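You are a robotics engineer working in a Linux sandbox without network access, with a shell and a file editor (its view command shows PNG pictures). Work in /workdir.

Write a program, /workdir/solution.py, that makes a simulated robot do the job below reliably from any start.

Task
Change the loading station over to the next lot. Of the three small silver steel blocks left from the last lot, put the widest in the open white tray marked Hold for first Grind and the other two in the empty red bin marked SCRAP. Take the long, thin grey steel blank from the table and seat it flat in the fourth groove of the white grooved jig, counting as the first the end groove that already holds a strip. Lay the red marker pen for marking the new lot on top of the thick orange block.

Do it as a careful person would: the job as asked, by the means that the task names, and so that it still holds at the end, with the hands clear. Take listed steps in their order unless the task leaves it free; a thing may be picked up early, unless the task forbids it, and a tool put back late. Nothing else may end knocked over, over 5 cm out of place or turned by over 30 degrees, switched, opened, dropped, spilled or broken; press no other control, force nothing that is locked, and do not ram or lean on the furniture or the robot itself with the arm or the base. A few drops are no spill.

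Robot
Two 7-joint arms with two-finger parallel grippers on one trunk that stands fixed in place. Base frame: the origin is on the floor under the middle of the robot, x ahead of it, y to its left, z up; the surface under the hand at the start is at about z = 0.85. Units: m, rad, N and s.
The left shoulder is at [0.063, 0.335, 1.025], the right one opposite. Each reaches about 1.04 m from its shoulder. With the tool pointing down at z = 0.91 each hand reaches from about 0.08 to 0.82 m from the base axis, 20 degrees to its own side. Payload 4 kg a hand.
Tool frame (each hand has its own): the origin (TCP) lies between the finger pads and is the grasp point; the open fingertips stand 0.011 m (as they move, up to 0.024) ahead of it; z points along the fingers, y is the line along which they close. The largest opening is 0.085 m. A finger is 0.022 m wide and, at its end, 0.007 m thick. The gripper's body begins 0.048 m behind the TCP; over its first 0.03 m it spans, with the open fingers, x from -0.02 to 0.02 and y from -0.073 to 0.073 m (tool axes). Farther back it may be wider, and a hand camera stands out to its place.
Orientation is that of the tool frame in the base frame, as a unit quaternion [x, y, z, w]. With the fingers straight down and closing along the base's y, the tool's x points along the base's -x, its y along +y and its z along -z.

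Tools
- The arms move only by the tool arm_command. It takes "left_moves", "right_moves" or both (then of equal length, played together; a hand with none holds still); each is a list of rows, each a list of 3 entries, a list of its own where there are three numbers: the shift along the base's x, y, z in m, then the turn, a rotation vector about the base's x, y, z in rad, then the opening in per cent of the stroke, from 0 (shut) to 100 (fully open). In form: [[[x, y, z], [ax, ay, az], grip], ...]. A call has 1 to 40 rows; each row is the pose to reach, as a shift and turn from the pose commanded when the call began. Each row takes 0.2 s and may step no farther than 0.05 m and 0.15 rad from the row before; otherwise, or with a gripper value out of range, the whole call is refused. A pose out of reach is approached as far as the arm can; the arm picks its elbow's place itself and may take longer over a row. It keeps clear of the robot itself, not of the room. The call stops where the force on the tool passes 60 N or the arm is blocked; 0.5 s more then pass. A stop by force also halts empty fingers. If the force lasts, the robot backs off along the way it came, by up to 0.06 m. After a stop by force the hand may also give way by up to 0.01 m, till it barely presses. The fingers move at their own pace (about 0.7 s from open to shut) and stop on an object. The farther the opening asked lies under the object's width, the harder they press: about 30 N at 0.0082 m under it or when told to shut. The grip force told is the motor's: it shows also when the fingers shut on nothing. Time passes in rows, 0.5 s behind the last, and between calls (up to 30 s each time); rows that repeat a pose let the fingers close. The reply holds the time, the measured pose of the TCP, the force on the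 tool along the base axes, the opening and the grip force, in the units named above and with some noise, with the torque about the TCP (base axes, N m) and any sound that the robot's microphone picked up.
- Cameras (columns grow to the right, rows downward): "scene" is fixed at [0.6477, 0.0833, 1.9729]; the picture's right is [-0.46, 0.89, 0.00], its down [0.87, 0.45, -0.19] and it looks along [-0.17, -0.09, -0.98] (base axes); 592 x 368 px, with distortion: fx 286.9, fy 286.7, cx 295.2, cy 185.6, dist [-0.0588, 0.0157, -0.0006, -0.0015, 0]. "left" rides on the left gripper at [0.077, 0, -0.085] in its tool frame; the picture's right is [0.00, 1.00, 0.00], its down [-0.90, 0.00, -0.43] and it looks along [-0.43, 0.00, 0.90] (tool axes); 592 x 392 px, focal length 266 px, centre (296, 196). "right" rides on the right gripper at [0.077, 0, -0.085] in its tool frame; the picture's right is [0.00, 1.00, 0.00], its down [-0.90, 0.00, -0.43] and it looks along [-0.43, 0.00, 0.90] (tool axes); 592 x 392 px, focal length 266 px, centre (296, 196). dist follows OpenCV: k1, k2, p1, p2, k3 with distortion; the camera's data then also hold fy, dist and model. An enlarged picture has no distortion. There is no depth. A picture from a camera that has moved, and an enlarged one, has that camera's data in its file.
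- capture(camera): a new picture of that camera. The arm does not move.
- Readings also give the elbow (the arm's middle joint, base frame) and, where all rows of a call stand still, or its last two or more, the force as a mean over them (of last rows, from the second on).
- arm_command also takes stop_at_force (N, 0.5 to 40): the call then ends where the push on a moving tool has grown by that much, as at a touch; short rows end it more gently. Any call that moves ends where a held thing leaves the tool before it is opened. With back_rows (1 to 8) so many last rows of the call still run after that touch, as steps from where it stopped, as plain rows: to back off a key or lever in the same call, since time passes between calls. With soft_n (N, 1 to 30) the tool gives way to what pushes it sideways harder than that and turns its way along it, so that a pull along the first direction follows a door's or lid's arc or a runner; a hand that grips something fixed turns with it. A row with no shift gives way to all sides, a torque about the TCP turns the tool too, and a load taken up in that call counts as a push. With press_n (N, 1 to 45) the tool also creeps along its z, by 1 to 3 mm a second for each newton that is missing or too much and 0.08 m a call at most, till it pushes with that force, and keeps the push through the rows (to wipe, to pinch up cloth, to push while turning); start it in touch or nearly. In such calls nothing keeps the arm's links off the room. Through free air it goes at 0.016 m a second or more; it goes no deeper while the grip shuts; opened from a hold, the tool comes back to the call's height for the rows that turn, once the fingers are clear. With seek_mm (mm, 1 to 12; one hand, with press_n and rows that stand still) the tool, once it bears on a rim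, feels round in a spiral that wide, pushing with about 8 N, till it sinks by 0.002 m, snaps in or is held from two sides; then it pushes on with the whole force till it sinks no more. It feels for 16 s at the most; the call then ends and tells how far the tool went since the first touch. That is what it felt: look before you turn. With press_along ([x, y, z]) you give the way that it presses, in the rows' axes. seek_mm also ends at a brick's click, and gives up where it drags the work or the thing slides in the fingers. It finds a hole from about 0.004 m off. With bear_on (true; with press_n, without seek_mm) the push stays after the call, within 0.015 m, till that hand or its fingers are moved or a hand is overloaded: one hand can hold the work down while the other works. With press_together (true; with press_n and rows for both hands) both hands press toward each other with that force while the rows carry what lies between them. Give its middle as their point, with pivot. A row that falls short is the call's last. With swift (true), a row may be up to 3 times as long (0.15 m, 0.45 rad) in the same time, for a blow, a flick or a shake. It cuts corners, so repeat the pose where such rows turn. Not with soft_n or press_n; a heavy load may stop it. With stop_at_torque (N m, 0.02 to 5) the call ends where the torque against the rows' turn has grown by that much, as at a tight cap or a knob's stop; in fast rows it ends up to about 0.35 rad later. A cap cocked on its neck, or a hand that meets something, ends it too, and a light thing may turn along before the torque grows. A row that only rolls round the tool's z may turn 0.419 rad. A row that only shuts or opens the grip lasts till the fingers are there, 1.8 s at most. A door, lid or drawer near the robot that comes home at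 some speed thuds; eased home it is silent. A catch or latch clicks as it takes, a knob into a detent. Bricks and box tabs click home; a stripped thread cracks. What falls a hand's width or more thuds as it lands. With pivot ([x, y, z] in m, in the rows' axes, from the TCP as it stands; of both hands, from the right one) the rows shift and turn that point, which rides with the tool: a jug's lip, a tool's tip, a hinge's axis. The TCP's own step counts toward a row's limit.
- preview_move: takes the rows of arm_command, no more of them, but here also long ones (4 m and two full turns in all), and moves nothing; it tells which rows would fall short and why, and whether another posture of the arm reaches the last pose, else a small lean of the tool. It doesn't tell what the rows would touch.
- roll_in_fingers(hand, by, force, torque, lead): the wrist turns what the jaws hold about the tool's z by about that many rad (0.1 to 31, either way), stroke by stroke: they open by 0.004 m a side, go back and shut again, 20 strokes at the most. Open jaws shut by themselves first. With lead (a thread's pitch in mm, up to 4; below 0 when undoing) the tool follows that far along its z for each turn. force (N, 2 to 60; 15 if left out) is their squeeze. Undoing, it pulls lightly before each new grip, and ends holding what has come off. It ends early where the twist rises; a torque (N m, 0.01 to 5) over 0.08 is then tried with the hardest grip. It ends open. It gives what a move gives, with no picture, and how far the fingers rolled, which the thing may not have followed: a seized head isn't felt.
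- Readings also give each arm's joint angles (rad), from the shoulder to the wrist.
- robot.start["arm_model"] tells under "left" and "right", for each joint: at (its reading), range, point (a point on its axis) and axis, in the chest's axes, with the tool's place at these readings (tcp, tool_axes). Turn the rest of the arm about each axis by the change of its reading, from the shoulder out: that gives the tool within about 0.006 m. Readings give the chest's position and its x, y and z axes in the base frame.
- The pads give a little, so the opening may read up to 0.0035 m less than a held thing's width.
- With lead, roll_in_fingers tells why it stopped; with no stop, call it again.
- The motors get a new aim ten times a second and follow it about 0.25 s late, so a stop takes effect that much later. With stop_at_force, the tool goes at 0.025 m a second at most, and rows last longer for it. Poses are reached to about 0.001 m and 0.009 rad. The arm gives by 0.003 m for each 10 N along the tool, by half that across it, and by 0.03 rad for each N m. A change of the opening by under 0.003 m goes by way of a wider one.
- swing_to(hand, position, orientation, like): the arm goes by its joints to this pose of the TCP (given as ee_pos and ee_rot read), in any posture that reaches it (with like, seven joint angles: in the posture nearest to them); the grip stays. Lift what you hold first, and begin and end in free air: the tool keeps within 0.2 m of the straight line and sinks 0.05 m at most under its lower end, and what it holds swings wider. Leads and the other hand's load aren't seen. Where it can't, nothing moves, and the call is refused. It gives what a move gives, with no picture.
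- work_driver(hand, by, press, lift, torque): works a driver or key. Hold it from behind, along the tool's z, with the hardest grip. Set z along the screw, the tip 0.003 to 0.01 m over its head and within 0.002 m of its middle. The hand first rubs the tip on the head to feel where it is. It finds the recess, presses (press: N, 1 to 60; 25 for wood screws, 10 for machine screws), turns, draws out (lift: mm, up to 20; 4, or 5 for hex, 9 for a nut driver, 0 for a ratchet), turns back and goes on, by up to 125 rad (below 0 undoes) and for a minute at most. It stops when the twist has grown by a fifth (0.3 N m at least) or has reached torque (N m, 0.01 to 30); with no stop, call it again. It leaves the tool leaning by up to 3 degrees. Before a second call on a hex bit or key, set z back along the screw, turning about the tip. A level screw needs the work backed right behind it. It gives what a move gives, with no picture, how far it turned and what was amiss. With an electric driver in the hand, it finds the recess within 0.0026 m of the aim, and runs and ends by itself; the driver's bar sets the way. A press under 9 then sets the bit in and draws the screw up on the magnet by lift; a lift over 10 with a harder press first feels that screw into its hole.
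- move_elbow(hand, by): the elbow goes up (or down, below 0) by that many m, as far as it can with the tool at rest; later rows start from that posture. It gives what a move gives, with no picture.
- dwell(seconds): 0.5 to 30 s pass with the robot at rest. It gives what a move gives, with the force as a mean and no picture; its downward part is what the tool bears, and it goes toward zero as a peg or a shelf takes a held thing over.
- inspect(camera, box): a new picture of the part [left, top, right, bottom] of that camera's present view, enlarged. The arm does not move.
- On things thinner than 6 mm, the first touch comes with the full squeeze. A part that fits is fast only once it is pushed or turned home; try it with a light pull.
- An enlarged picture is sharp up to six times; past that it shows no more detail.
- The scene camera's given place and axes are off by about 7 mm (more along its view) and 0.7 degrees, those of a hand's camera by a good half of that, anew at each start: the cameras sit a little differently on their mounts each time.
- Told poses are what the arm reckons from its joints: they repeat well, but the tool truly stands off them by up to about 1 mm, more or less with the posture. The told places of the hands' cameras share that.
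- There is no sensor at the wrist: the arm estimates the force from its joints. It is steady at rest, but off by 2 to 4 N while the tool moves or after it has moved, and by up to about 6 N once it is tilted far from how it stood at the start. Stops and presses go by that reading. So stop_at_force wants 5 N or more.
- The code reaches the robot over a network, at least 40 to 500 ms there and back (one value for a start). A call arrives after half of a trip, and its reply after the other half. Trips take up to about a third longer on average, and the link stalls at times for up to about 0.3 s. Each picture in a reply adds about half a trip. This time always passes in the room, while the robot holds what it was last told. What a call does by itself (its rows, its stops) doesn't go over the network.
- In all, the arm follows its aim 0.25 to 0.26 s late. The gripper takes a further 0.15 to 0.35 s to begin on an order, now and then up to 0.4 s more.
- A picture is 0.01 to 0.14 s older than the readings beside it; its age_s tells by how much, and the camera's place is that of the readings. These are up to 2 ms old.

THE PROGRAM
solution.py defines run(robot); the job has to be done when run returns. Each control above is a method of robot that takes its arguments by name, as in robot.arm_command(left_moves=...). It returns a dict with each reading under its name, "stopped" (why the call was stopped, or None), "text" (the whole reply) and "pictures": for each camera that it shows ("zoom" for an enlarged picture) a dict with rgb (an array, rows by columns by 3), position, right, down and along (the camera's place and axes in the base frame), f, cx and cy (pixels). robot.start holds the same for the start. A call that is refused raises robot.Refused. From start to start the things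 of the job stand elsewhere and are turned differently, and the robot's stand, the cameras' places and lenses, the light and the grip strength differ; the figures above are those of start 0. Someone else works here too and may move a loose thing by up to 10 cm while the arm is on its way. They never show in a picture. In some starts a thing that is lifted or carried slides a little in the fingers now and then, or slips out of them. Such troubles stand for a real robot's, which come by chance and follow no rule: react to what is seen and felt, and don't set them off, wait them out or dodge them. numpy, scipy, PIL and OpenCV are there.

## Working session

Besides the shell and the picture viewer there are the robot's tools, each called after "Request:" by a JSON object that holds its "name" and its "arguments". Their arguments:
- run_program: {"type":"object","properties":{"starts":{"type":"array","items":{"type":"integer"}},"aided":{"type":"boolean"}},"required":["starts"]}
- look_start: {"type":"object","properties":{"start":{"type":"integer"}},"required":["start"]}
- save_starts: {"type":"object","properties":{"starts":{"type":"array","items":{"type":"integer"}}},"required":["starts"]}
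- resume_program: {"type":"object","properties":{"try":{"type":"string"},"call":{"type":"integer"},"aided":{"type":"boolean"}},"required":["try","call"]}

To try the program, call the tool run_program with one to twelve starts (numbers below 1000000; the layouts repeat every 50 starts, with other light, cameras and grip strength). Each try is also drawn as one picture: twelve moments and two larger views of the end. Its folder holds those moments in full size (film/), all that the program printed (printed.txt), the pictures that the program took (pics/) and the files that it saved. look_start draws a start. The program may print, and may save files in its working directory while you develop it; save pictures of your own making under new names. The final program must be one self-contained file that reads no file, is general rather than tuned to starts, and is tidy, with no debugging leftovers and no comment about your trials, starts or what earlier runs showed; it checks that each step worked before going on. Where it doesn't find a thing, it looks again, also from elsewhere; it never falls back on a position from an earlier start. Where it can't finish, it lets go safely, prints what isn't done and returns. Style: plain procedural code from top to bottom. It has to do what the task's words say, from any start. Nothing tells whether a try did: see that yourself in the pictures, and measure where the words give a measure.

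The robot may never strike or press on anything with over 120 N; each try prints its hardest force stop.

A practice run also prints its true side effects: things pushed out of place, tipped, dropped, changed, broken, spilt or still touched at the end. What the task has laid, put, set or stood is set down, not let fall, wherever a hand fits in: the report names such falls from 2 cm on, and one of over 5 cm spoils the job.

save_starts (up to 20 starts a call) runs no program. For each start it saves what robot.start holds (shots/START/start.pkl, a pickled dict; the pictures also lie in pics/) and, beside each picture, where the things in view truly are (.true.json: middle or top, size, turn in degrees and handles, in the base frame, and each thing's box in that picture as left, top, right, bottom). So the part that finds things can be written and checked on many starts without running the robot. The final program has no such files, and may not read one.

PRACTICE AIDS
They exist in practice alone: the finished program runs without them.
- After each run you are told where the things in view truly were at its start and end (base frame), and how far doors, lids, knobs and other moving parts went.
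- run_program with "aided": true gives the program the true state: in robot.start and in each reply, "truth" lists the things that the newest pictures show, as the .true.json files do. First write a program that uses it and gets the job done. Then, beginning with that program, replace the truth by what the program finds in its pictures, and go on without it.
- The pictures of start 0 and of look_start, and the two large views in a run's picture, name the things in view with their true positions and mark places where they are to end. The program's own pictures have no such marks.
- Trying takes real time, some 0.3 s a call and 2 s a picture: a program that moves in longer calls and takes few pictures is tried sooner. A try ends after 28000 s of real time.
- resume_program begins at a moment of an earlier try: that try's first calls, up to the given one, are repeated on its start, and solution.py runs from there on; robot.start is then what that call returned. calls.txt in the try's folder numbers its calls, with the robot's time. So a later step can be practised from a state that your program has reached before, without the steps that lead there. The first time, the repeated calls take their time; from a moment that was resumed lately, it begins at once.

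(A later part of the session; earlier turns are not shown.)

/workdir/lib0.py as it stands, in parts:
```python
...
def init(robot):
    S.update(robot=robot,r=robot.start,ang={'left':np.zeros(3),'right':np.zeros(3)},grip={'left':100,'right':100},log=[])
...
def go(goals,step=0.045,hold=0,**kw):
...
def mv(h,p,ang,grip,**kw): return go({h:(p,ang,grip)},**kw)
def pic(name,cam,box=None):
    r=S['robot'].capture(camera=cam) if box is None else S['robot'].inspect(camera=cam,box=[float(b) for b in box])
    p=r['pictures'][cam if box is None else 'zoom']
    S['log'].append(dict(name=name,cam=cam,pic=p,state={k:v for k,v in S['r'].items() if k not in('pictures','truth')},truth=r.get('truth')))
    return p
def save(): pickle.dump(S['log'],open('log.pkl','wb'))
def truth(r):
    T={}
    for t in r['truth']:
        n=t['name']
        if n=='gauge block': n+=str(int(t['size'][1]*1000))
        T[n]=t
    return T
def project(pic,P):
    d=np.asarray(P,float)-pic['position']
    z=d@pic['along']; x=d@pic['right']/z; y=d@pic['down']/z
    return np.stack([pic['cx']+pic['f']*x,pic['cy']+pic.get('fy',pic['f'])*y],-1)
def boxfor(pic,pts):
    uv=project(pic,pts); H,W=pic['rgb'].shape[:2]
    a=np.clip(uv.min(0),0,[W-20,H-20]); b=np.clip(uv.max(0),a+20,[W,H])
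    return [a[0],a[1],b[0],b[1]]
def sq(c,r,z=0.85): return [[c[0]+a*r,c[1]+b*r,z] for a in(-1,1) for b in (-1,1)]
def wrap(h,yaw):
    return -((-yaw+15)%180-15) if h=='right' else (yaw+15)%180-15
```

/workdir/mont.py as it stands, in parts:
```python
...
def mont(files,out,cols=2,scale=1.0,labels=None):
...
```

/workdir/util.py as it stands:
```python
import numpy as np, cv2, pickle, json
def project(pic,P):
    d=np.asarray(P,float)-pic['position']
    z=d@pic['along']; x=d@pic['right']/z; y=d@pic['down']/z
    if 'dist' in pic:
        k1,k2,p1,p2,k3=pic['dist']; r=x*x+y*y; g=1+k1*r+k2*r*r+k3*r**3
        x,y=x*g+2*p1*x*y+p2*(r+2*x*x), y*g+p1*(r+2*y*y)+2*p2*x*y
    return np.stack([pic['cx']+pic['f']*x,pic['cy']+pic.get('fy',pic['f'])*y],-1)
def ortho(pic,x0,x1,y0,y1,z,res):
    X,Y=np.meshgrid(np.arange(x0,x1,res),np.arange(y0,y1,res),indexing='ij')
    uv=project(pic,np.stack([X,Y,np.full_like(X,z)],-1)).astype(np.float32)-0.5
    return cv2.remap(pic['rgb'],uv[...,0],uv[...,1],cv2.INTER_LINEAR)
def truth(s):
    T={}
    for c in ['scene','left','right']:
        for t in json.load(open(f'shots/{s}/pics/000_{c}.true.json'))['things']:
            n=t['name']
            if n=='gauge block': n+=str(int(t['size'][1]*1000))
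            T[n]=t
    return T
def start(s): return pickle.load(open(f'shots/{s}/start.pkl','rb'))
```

View /workdir/pics/a.png

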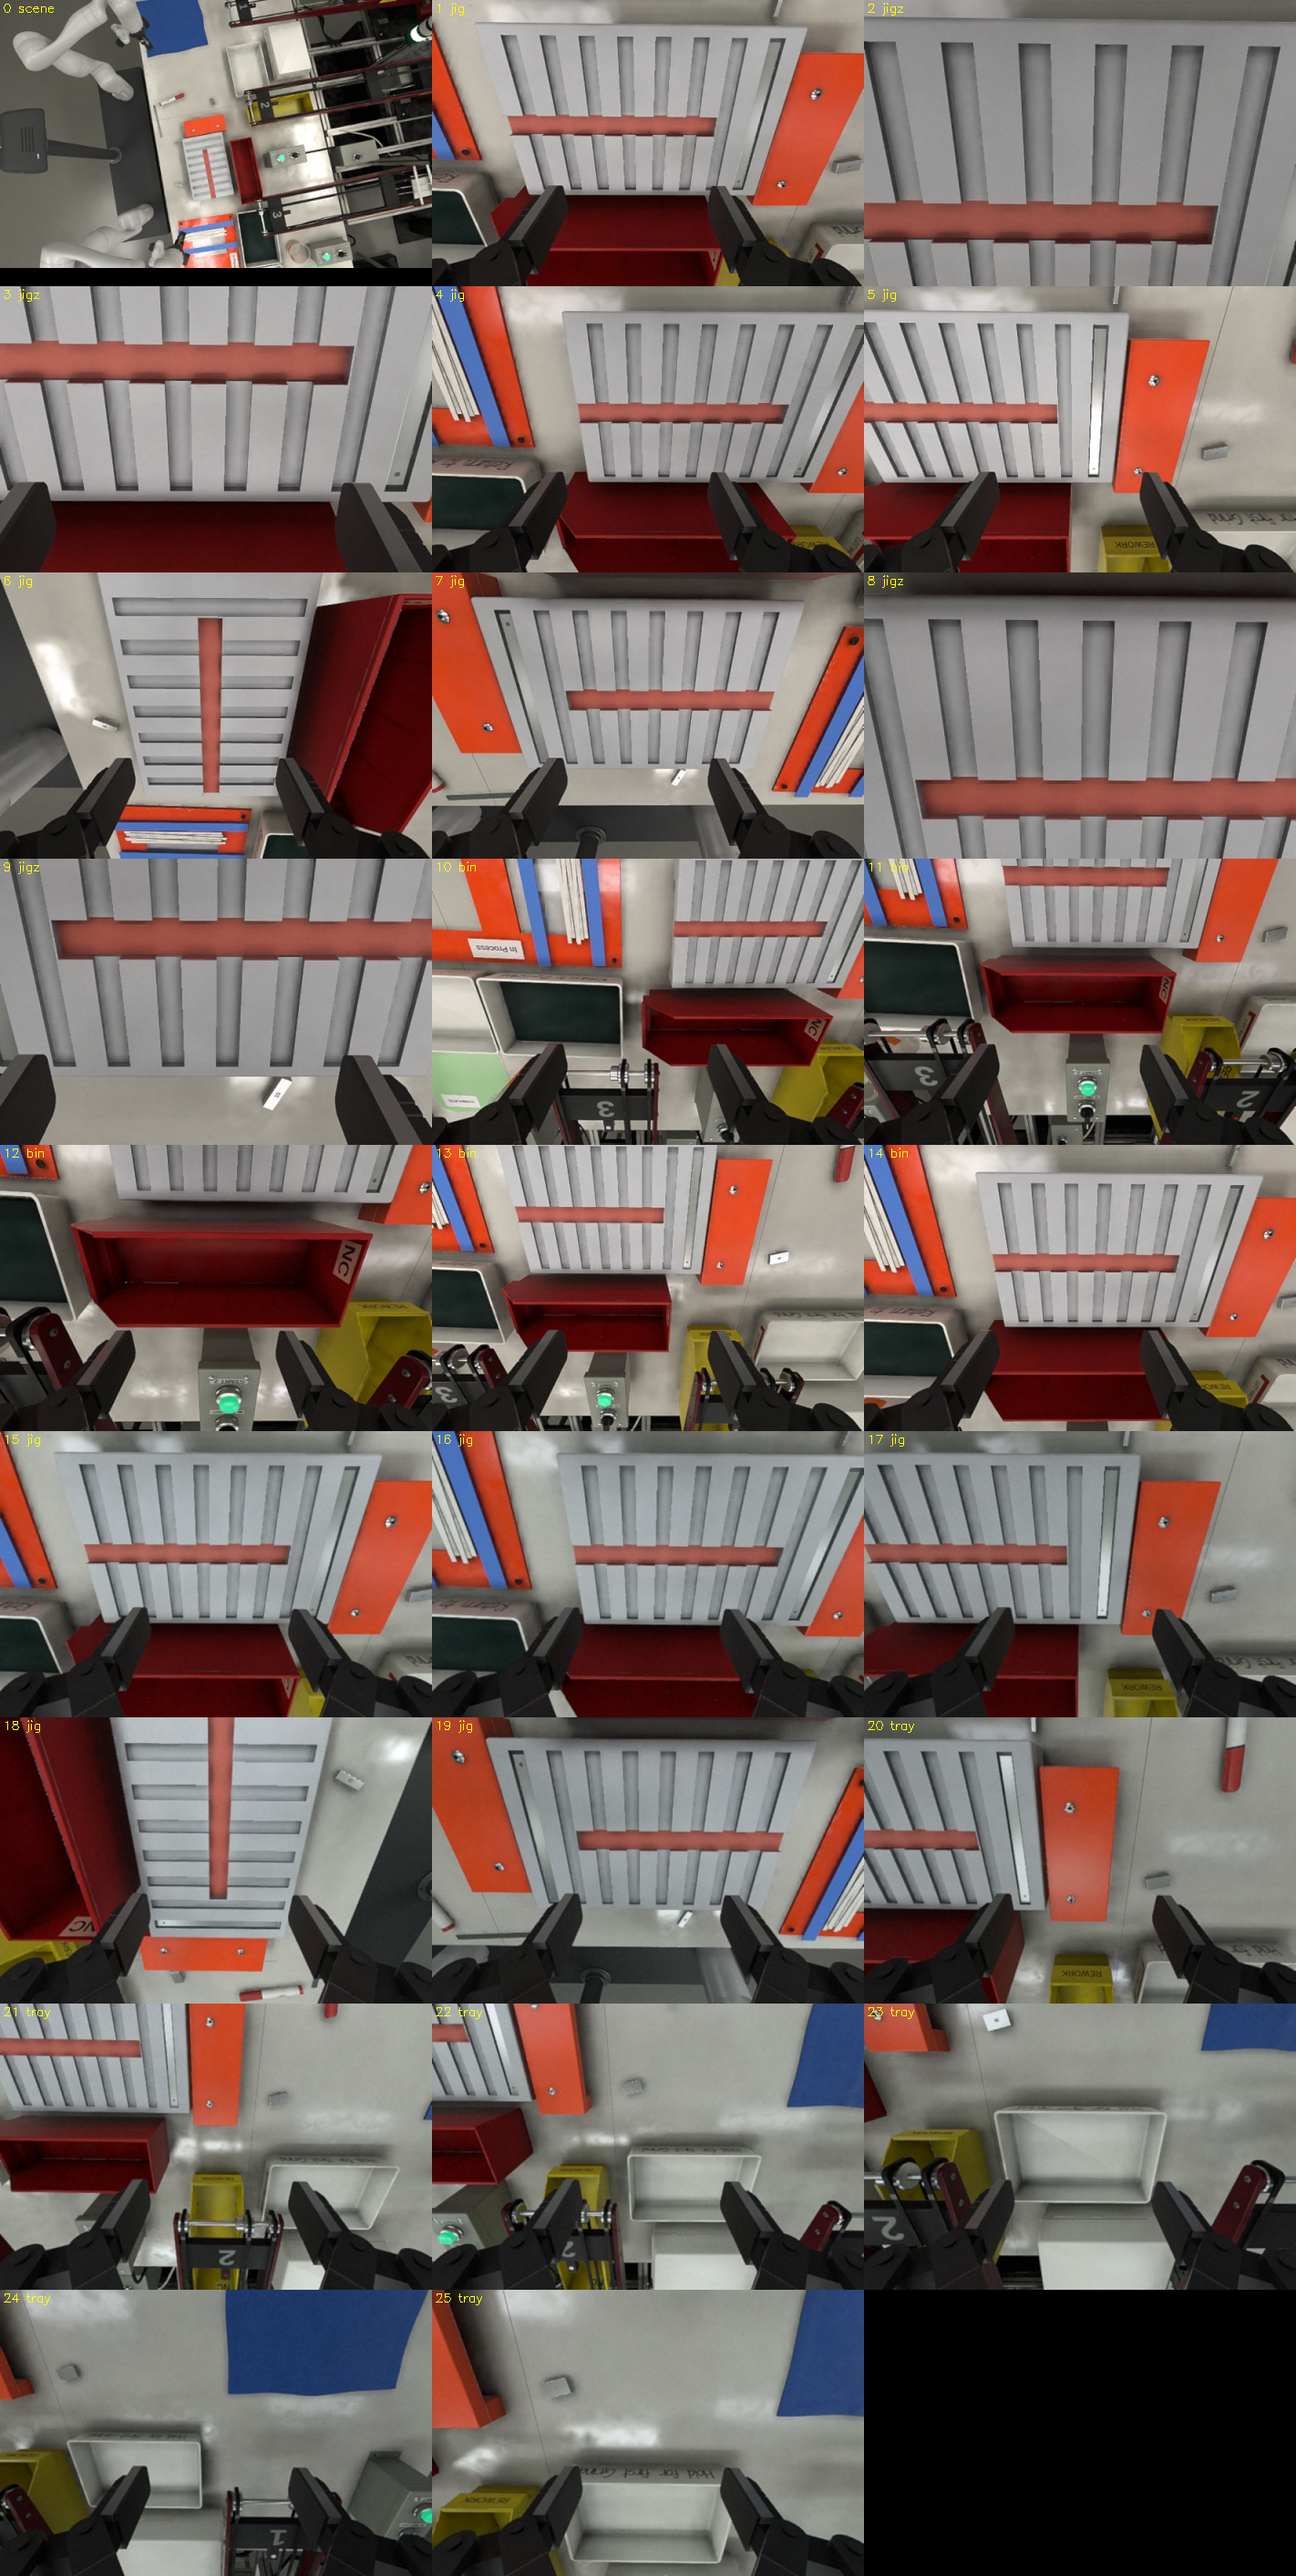

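```bash
cd /workdir; cat > g2.py <<'E'
from util import *; from mont import mont
L=pickle.load(open('runs/007_start12/log.pkl','rb'))
j=np.array([0.436,-0.156])
def og(p,c,hx,hy,z,res=0.0004,step=0.01,gam=1):
    o=ortho(p,c[0]-hx,c[0]+hx,c[1]-hy,c[1]+hy,z,res)[...,::-1].copy()
    o=(255*(o/255.)**gam).astype(np.uint8)
    o2=o.copy()
    for k in np.arange(-50,50):
        a=int(round((hx+k*step)/res)); b=int(round((hy+k*step)/res)); col=(0,0,255) if k==0 else (255,0,0) if k%5==0 else (0,200,0)
        cv2.line(o2,(0,a),(5000,a),col); cv2.line(o2,(b,0),(b,5000),col)
    return cv2.addWeighted(o,0.7,o2,0.3,0)
if __name__=='__main__':
    mont([og(L[i]['pic'],j,0.12,0.17,0.906) for i in (1,7,6,15)],'pics/a.png',2)
E
python3 g2.py
```

```text
(no output)
```

View /workdir/pics/a.png

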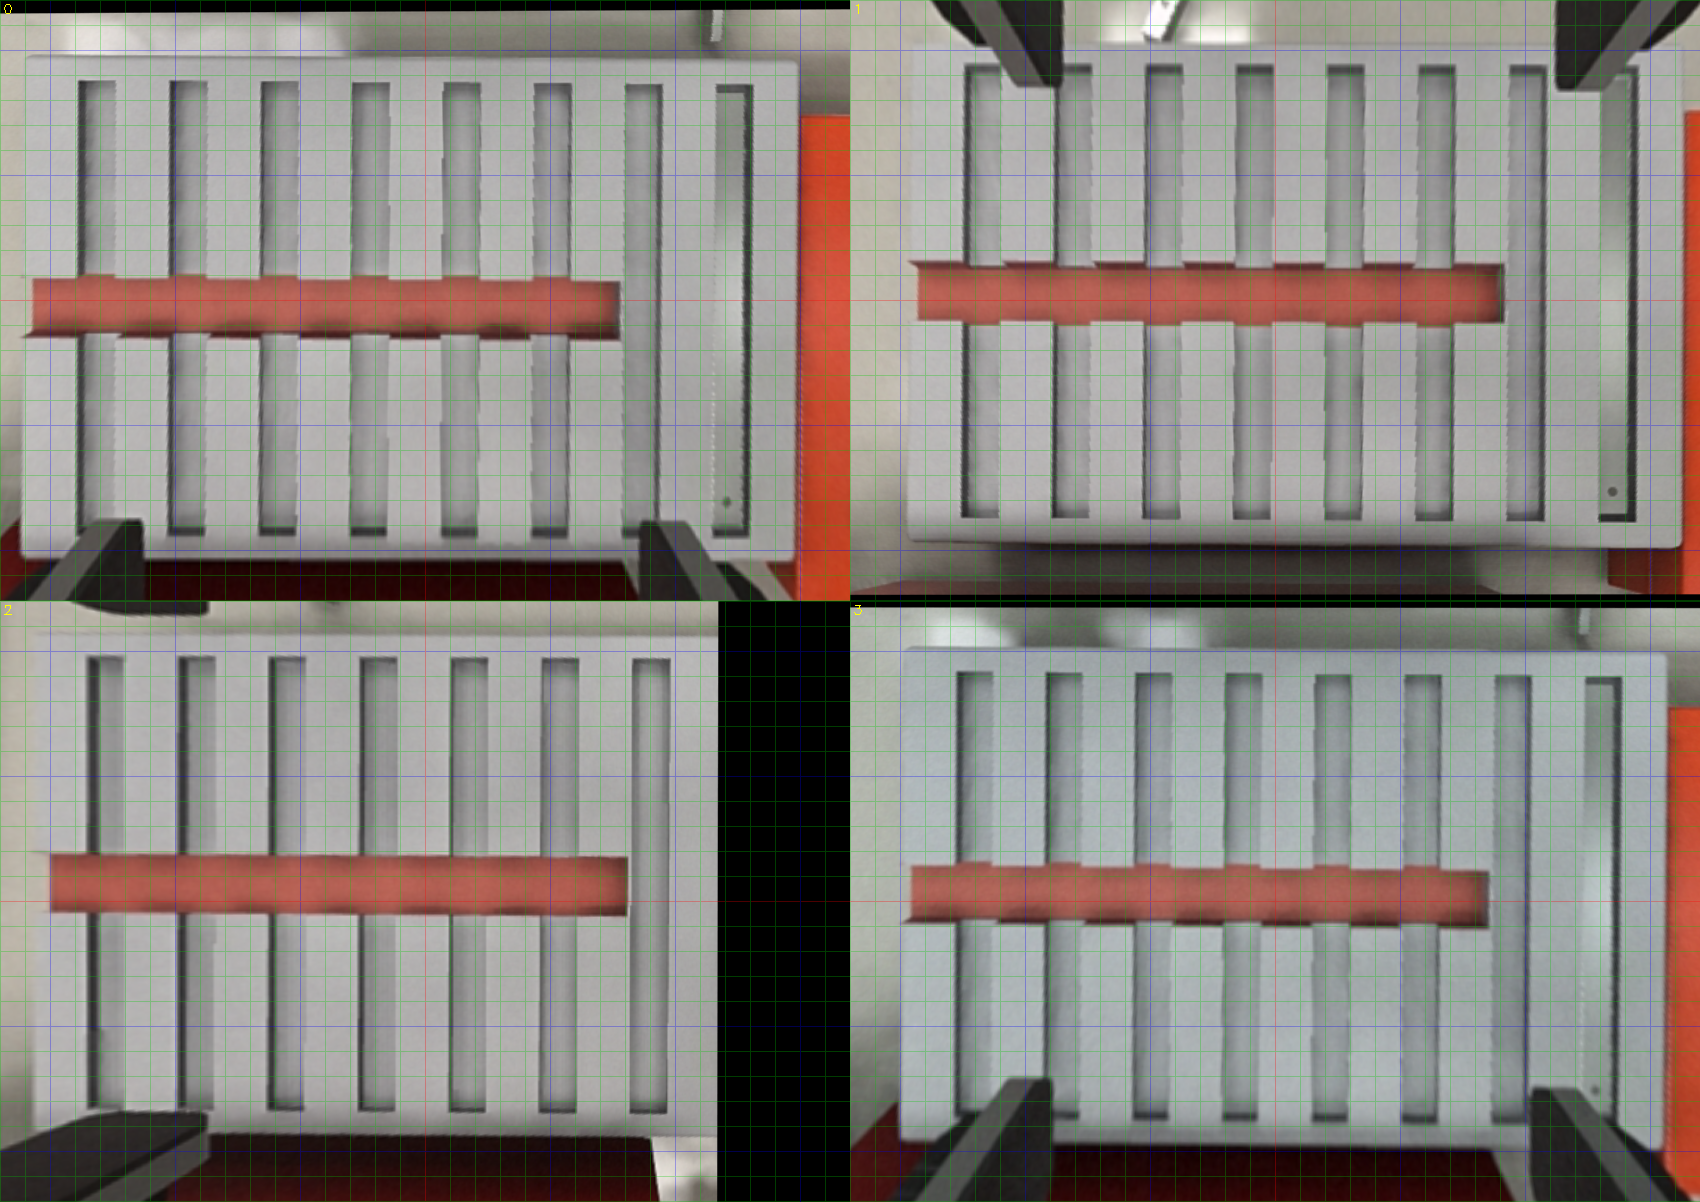

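```bash
cd /workdir; cat > vis0.py <<'E'
import numpy as np, cv2
from scipy.ndimage import gaussian_filter1d
from scipy.optimize import least_squares
from scipy.spatial.transform import Rotation as Rot
def mkview(p,mount=np.zeros(6)):
    axes=np.column_stack([p['right'],p['down'],p['along']]); axes=Rot.from_matrix(axes).as_matrix()
    return dict(rgb=p['rgb'],told=(np.array(p['position']),axes),pos=p['position']+axes@mount[:3],axes=axes@Rot.from_rotvec(mount[3:]).as_matrix(),f=p['f'],c=np.array([p['cx'],p['cy']]))
def remount(v,m):
    pos,axes=v['told']; return {**v,'pos':pos+axes@m[:3],'axes':axes@Rot.from_rotvec(m[3:]).as_matrix()}
def proj(v,P):
    d=(np.asarray(P)-v['pos'])@v['axes']; return v['c']+v['f']*d[...,:2]/d[...,2:]
def back(v,uv,z):
    uv=np.asarray(uv,float); d=np.concatenate([(uv-v['c'])/v['f'],np.ones(uv.shape[:-1]+(1,))],-1)@v['axes'].T
    return v['pos']+d*((z-v['pos'][2])/d[...,2:])
def put(pose,P):
    c,s=np.cos(pose[2]),np.sin(pose[2]); return np.asarray(P)@np.array([[c,s,0],[-s,c,0],[0,0,1]])+[pose[0],pose[1],0]
def sample(im,uv):
    uv=(uv-0.5).astype(np.float32); sh=uv.shape[:-1]; uv=uv.reshape(sh[0],-1,2)
    return cv2.remap(im,uv[...,0],uv[...,1],cv2.INTER_LINEAR,borderMode=cv2.BORDER_REPLICATE).reshape(sh+im.shape[2:])
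def trace(v,im,P,Q,reach,sign):
    uv=proj(v,P); t=proj(v,Q)-uv; t/=np.linalg.norm(t,axis=1,keepdims=True); n=t[:,::-1]*[1,-1]
    s=np.arange(-reach-3,reach+3.01,0.25); k=np.arange(-3,4)
    prof=sample(im,uv[:,None,None]+n[:,None,None]*s[None,:,None,None]+t[:,None,None]*k[None,None,:,None]).mean(2)
    g=gaussian_filter1d(prof,3,axis=1,order=1)*4
    g=g*sign if sign else abs(g)
    i=g[:,12:-12].argmax(1)+12; r=np.arange(len(i))
    a,b,c=g[r,i-1],g[r,i],g[r,i+1]
    off=s[i]+0.25*np.clip(0.5*(a-c)/np.minimum(a-2*b+c,-1e-9),-1,1)
    H,W=im.shape[:2]
    ok=(b>=a)&(b>=c)&(uv>4).all(1)&(uv<[W-4,H-4]).all(1)
    return uv+n*off[:,None],n,b*ok
E
cat > cal.py <<'E'
from vis0 import *; import pickle; from mont import mont
L=pickle.load(open('runs/007_start12/log.pkl','rb'))
def model(g):
    pitch,w,l,cw,co,z=g
    S=[]
    for k in range(8):
        y=(3-k)*pitch   # groove 4 at origin
        for a,b in ((0.016,0.085),(-0.085,-0.016)):
            S+= [((a,y-w/2),(b,y-w/2),14,0),((b,y+w/2),(a,y+w/2),14,0)]
        S+=[((l/2,y-0.005),(l/2,y+0.005),4,1),((-l/2,y+0.005),(-l/2,y-0.005),4,1)]
        if 2<=k<7:
            S+=[((co+cw/2,y-0.025),(co+cw/2,y-0.011),5,2),((co-cw/2,y-0.011),(co-cw/2,y-0.025),5,2)]
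    P=[];Q=[];K=[]
    for a,b,n,kind in S:
        a=np.array(a+(z,));b=np.array(b+(z,)); t=np.linspace(0,1,n)[:,None]
        P.append(a+(b-a)*t);Q.append(a+(b-a)*(t+0.01));K+=[kind]*n
    return np.vstack(P),np.vstack(Q),np.array(K)
def solve(idx,free=True,verbose=True):
    V=[mkview(L[i]['pic']) for i in idx]
    g0=np.array([0.0355,0.015,0.178,0.023,0,0.906])
    x=np.r_[np.zeros(6),0.436,-0.1365,0,g0]
    for reach in (0.008,0.004,0.002,0.001,0.001):
        P,Q,K=model(x[9:]); obs=[]
        for v in V:
            w=remount(v,x[:6]); im=np.log(v['rgb'][...,1].astype(np.float32)+20)
            uv,n,st=trace(w,im,put(x[6:9],P),put(x[6:9],Q),reach*v['f']/0.22,SG)
            obs.append((uv,n,(st>0.012)*0.22/v['f']*1000))
        def res(x,pr=True):
            P=put(x[6:9],model(x[9:])[0])
            r=[((proj(remount(v,x[:6]),P)-uv)*n).sum(1)*w for v,(uv,n,w) in zip(V,obs)]
            if not pr: return r
            return np.concatenate(r+[x[:3]/0.004*0.1,x[3:6]/0.007*0.1,(x[9:]-g0)*np.array([1,1,1,1,1,0])*(10 if free and reach<0.003 else 1e5),[(x[14]-0.906)*1e5]])
        x=least_squares(res,x,loss='cauchy',f_scale=reach*200,x_scale=0.001).x
    r=res(x,False)
    print(idx,'mount',np.round(x[:3]*1000,2),np.round(np.degrees(x[3:6]),3),'jig',np.round(x[6:8]*1000,2),np.round(np.degrees(x[8]),3),'geo',np.round(x[9:]*1000,2))
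    if verbose: print('   mad',[round(float(np.median(abs(a[a!=0]))),3) for a in r],[int((a!=0).sum()) for a in r])
    return x
SG=1
if __name__=='__main__':
  for SG in (1,-1): solve([1,7])
E
python3 cal.py
```

```text
[1, 7] mount [ 5.69 -6.07  9.45] [-0.528  0.203  0.045] jig [ 436.36 -136.2 ] -0.308 geo [3.4470e+01 1.0620e+01 1.6648e+02 1.6390e+01 6.0000e-02 9.0600e+02]
   mad [0.254, 0.232] [329, 354]
[1, 7] mount [ 5.75 -3.47 -0.18] [-0.077  0.256  0.   ] jig [ 436.29 -135.29] -0.257 geo [3.6150e+01 1.5120e+01 1.8083e+02 2.3440e+01 1.0000e-02 9.0600e+02]
   mad [0.089, 0.084] [555, 554]
```

```bash
cd /workdir; python3 -c "
import cal
cal.SG=-1
from cal import *
solve([1,2,3,4,5,6,7,8,9,10,11,13,14]);solve([1,4,5]);solve([15,16,17,18,19,20,21]); solve([2,3,8,9,4,5,13])
"
```

```text
[1, 2, 3, 4, 5, 6, 7, 8, 9, 10, 11, 13, 14] mount [ 5.39 -4.18  4.05] [-0.136  0.341 -0.201] jig [ 436.32 -135.73] -0.048 geo [ 3.5450e+01  1.4830e+01  1.7747e+02  2.3070e+01 -1.0000e-02  9.0600e+02]
   mad [0.123, 0.054, 0.054, 0.09, 0.12, 0.169, 0.091, 0.043, 0.046, 0.093, 0.103, 0.183, 0.111] [554, 309, 347, 540, 524, 494, 554, 297, 362, 497, 322, 530, 552]
[1, 4, 5] mount [-5.59 -6.03  3.23] [-0.211  0.321 -0.178] jig [ 434.55 -146.76] -0.074 geo [ 3.5450e+01  1.4770e+01  1.7736e+02  2.2960e+01 -1.1000e-01  9.0600e+02]
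   mad [0.097, 0.081, 0.091] [554, 540, 524]
[15, 16, 17, 18, 19, 20, 21] mount [-2.3   0.16  2.59] [-0.13  -0.149 -0.457] jig [ 435.58 -136.81] -0.09 geo [ 3.5480e+01  1.4730e+01  1.7741e+02  2.2740e+01 -1.1000e-01  9.0600e+02]
   mad [0.118, 0.103, 0.17, 0.201, 0.116, 0.246, 0.124] [541, 541, 539, 489, 544, 350, 410]
[2, 3, 8, 9, 4, 5, 13] mount [ 5.34 -4.09  4.04] [-0.136  0.346 -0.134] jig [ 436.34 -135.72] -0.104 geo [ 3.5460e+01  1.4840e+01  1.7744e+02  2.3160e+01 -5.0000e-02  9.0600e+02]
   mad [0.055, 0.057, 0.036, 0.037, 0.092, 0.114, 0.131] [310, 347, 297, 362, 540, 524, 530]
```

```bash
cd /workdir; cat > g3.py <<'E'
from vis0 import *; import pickle; from mont import mont
L=pickle.load(open('runs/007_start12/log.pkl','rb'))
M={'right':np.r_[5.39e-3,-4.18e-3,4.05e-3,np.radians([-0.136,0.341,-0.201])],'left':np.r_[-2.3e-3,.16e-3,2.59e-3,np.radians([-.13,-.149,-.457])]}
def V(i): return mkview(L[i]['pic'],M[L[i]['cam']])
def og(i,c,hx,hy,z,res=0.0006,step=0.01,gam=1):
    v=V(i)
    X,Y=np.meshgrid(np.arange(-hx,hx,res)+c[0],np.arange(-hy,hy,res)+c[1],indexing='ij')
    o=sample(v['rgb'],proj(v,np.stack([X,Y,X*0+z],-1)))[...,::-1].copy()
    o=(255*(o/255.)**gam).astype(np.uint8)
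    o2=o.copy()
    for k in np.arange(-50,50):
        a=int(round((hx+k*step)/res)); b=int(round((hy+k*step)/res)); col=(0,255,255) if k==0 else (255,0,0) if k%5==0 else (0,200,0)
        cv2.line(o2,(0,a),(5000,a),col); cv2.line(o2,(b,0),(b,5000),col)
    return cv2.addWeighted(o,0.75,o2,0.25,0)
if __name__=='__main__':
    c=(0.459,0.041)
    a=[og(i,c,0.12,0.07,0.9) for i in (5,13,20,21,22,7)]
    b=[og(i,(0.61,-0.211),0.09,0.21,0.965,gam=0.6) for i in (10,11,12,13)]
    t=[og(i,(0.724,0.282),0.11,0.21,0.902) for i in (23,22)]
    A=np.hstack(a); B=np.vstack([np.hstack(b[:2]),np.hstack(b[2:]),np.hstack(t)])
    w=min(A.shape[1],B.shape[1]); cv2.imwrite('pics/a.png',np.vstack([A[:,:w],B[:,:w]]))
E
python3 g3.py
```

```text
(no output)
```

View /workdir/pics/a.png

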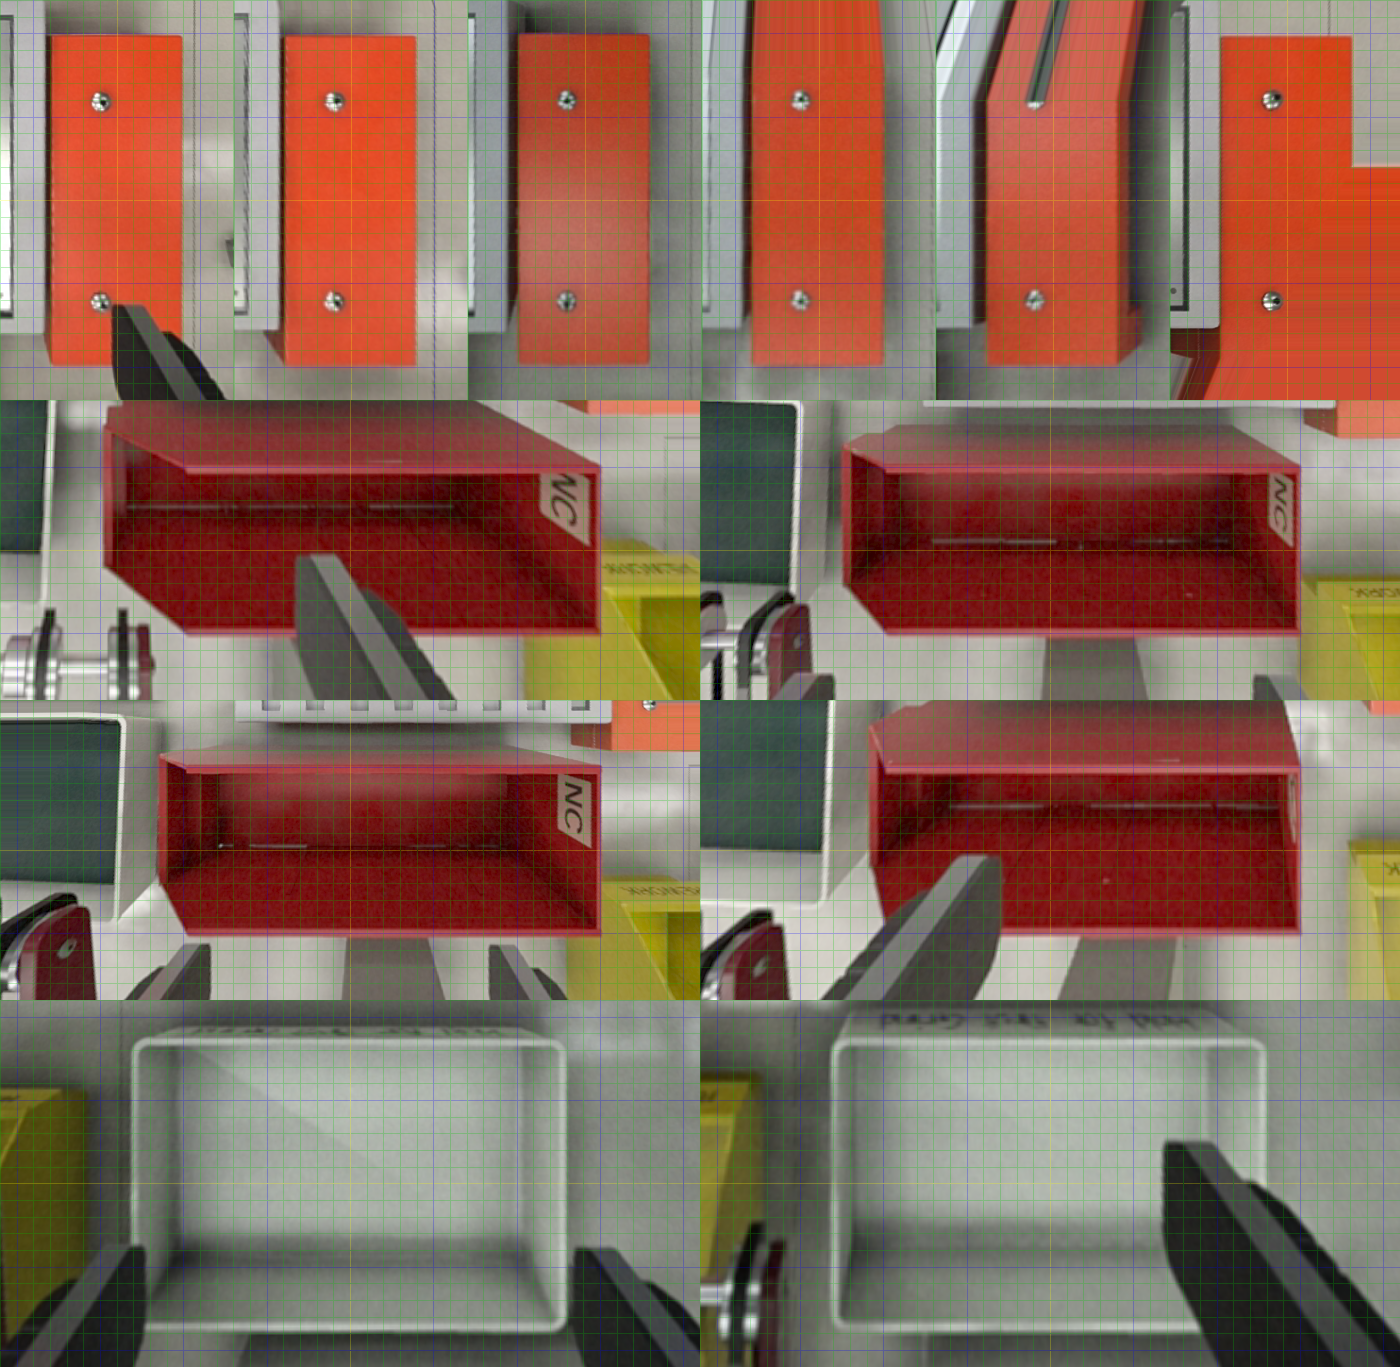

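```bash
cd /workdir; python3 -c "
from g3 import *
rows=[]
for z in (0.99,1.02):
    rows.append(np.hstack([og(i,(0.436+0.25,-0.136+dy),0.1,0.15,z,res=0.0008,gam=0.6) for i,dy in ((10,-0.25),(11,-0.25),(12,-0.25),(13,-0.25))]))
    rows.append(np.hstack([og(i,(0.436+0.25,-0.136+dy),0.1,0.15,z,res=0.0008,gam=0.6) for i,dy in ((21,0.2),(23,0.2),(23,0.6),(24,0.6))]))
cv2.imwrite('pics/a.png',np.vstack([r[:,:1496] for r in rows]))
"
```

```text
(no output)
```

View /workdir/pics/a.png

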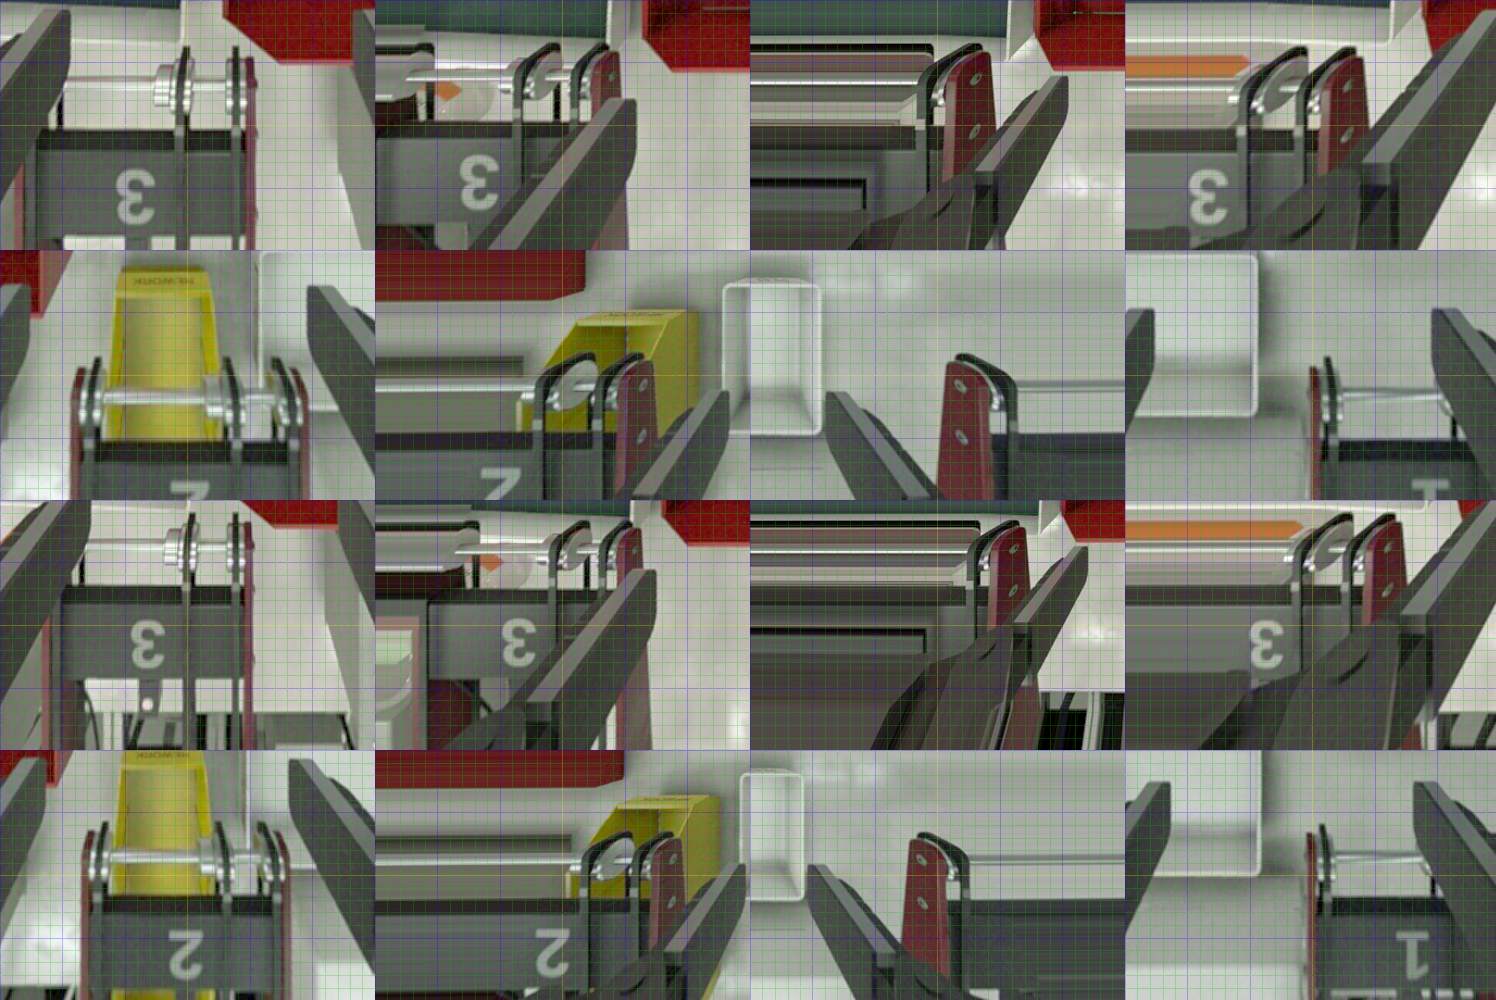

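```bash
cd /workdir; cat > ex.py <<'E'
PARK={'left':((0.27,0.44,1.12),(35,),100),'right':((0.27,-0.46,1.12),(-35,),100)}
def run(robot):
    init(robot)
    T=truth(robot.start)
    S['log']+=[dict(name='start',cam=c,pic=p,truth=robot.start['truth']) for c,p in robot.start['pictures'].items()]
    j=np.array(T['fourth jig groove']['top'])
    def at(dx,dy,z): return (j[0]+dx,j[1]+dy,z)
    go({'right':(at(-0.12,-0.10,1.05),(0,),100),'left':(at(-0.12,0.30,1.05),(0,),100)})
    pic('V1','right');pic('V2','left')
    go({'right':(at(0,0,1.04),(0,),100),'left':(at(0.06,0.38,1.07),(0,),100)})
    pic('cal0','right');pic('V3','left')
    mv('right',at(0,0,1.04),(-180,),100); pic('cal180','right')
    mv('right',at(0,0,1.04),(0,),100)
    go({'right':(at(0.13,-0.06,1.06),(0,-12),0),'left':(at(0.20,0.42,1.07),(0,-18),0)})
    pic('bin','right');pic('tray','left')
    go({'right':(at(0.0,-0.06,1.08),(0,),100),'left':(at(0.0,0.42,1.08),(0,),100)})
    go({'right':PARK['right'],'left':(at(-0.04,0.16,1.05),(0,),100)})
    pic('calL','left')
    go(PARK)
    p=robot.start['pictures']['scene']
    for c in ((-0.1,-0.12),(-0.1,0.25),(0.12,0.38),(0.12,-0.05)):
        pic('scenez','scene',boxfor(p,sq(j[:2]+c,0.17)))
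    for h,names in (('right',['gauge block5','gauge block10','steel blank']),('left',['gauge block20','marker pen'])):
        for n in names:
            for l in S['log']: T.update(truth(l))
            t=T[n]; c=t.get('centre',t.get('top')); yaw=wrap(h,t['yaw']); z=0.98
            mv(h,(c[0],c[1],z),(yaw,),100)
            pic(n,h,[148,76,444,272] if 'gauge' in n else [118,36,474,272])
        mv(h,*PARK[h])
    save()
E
cat lib0.py ex.py > solution.py
```

```text
(no output)
```

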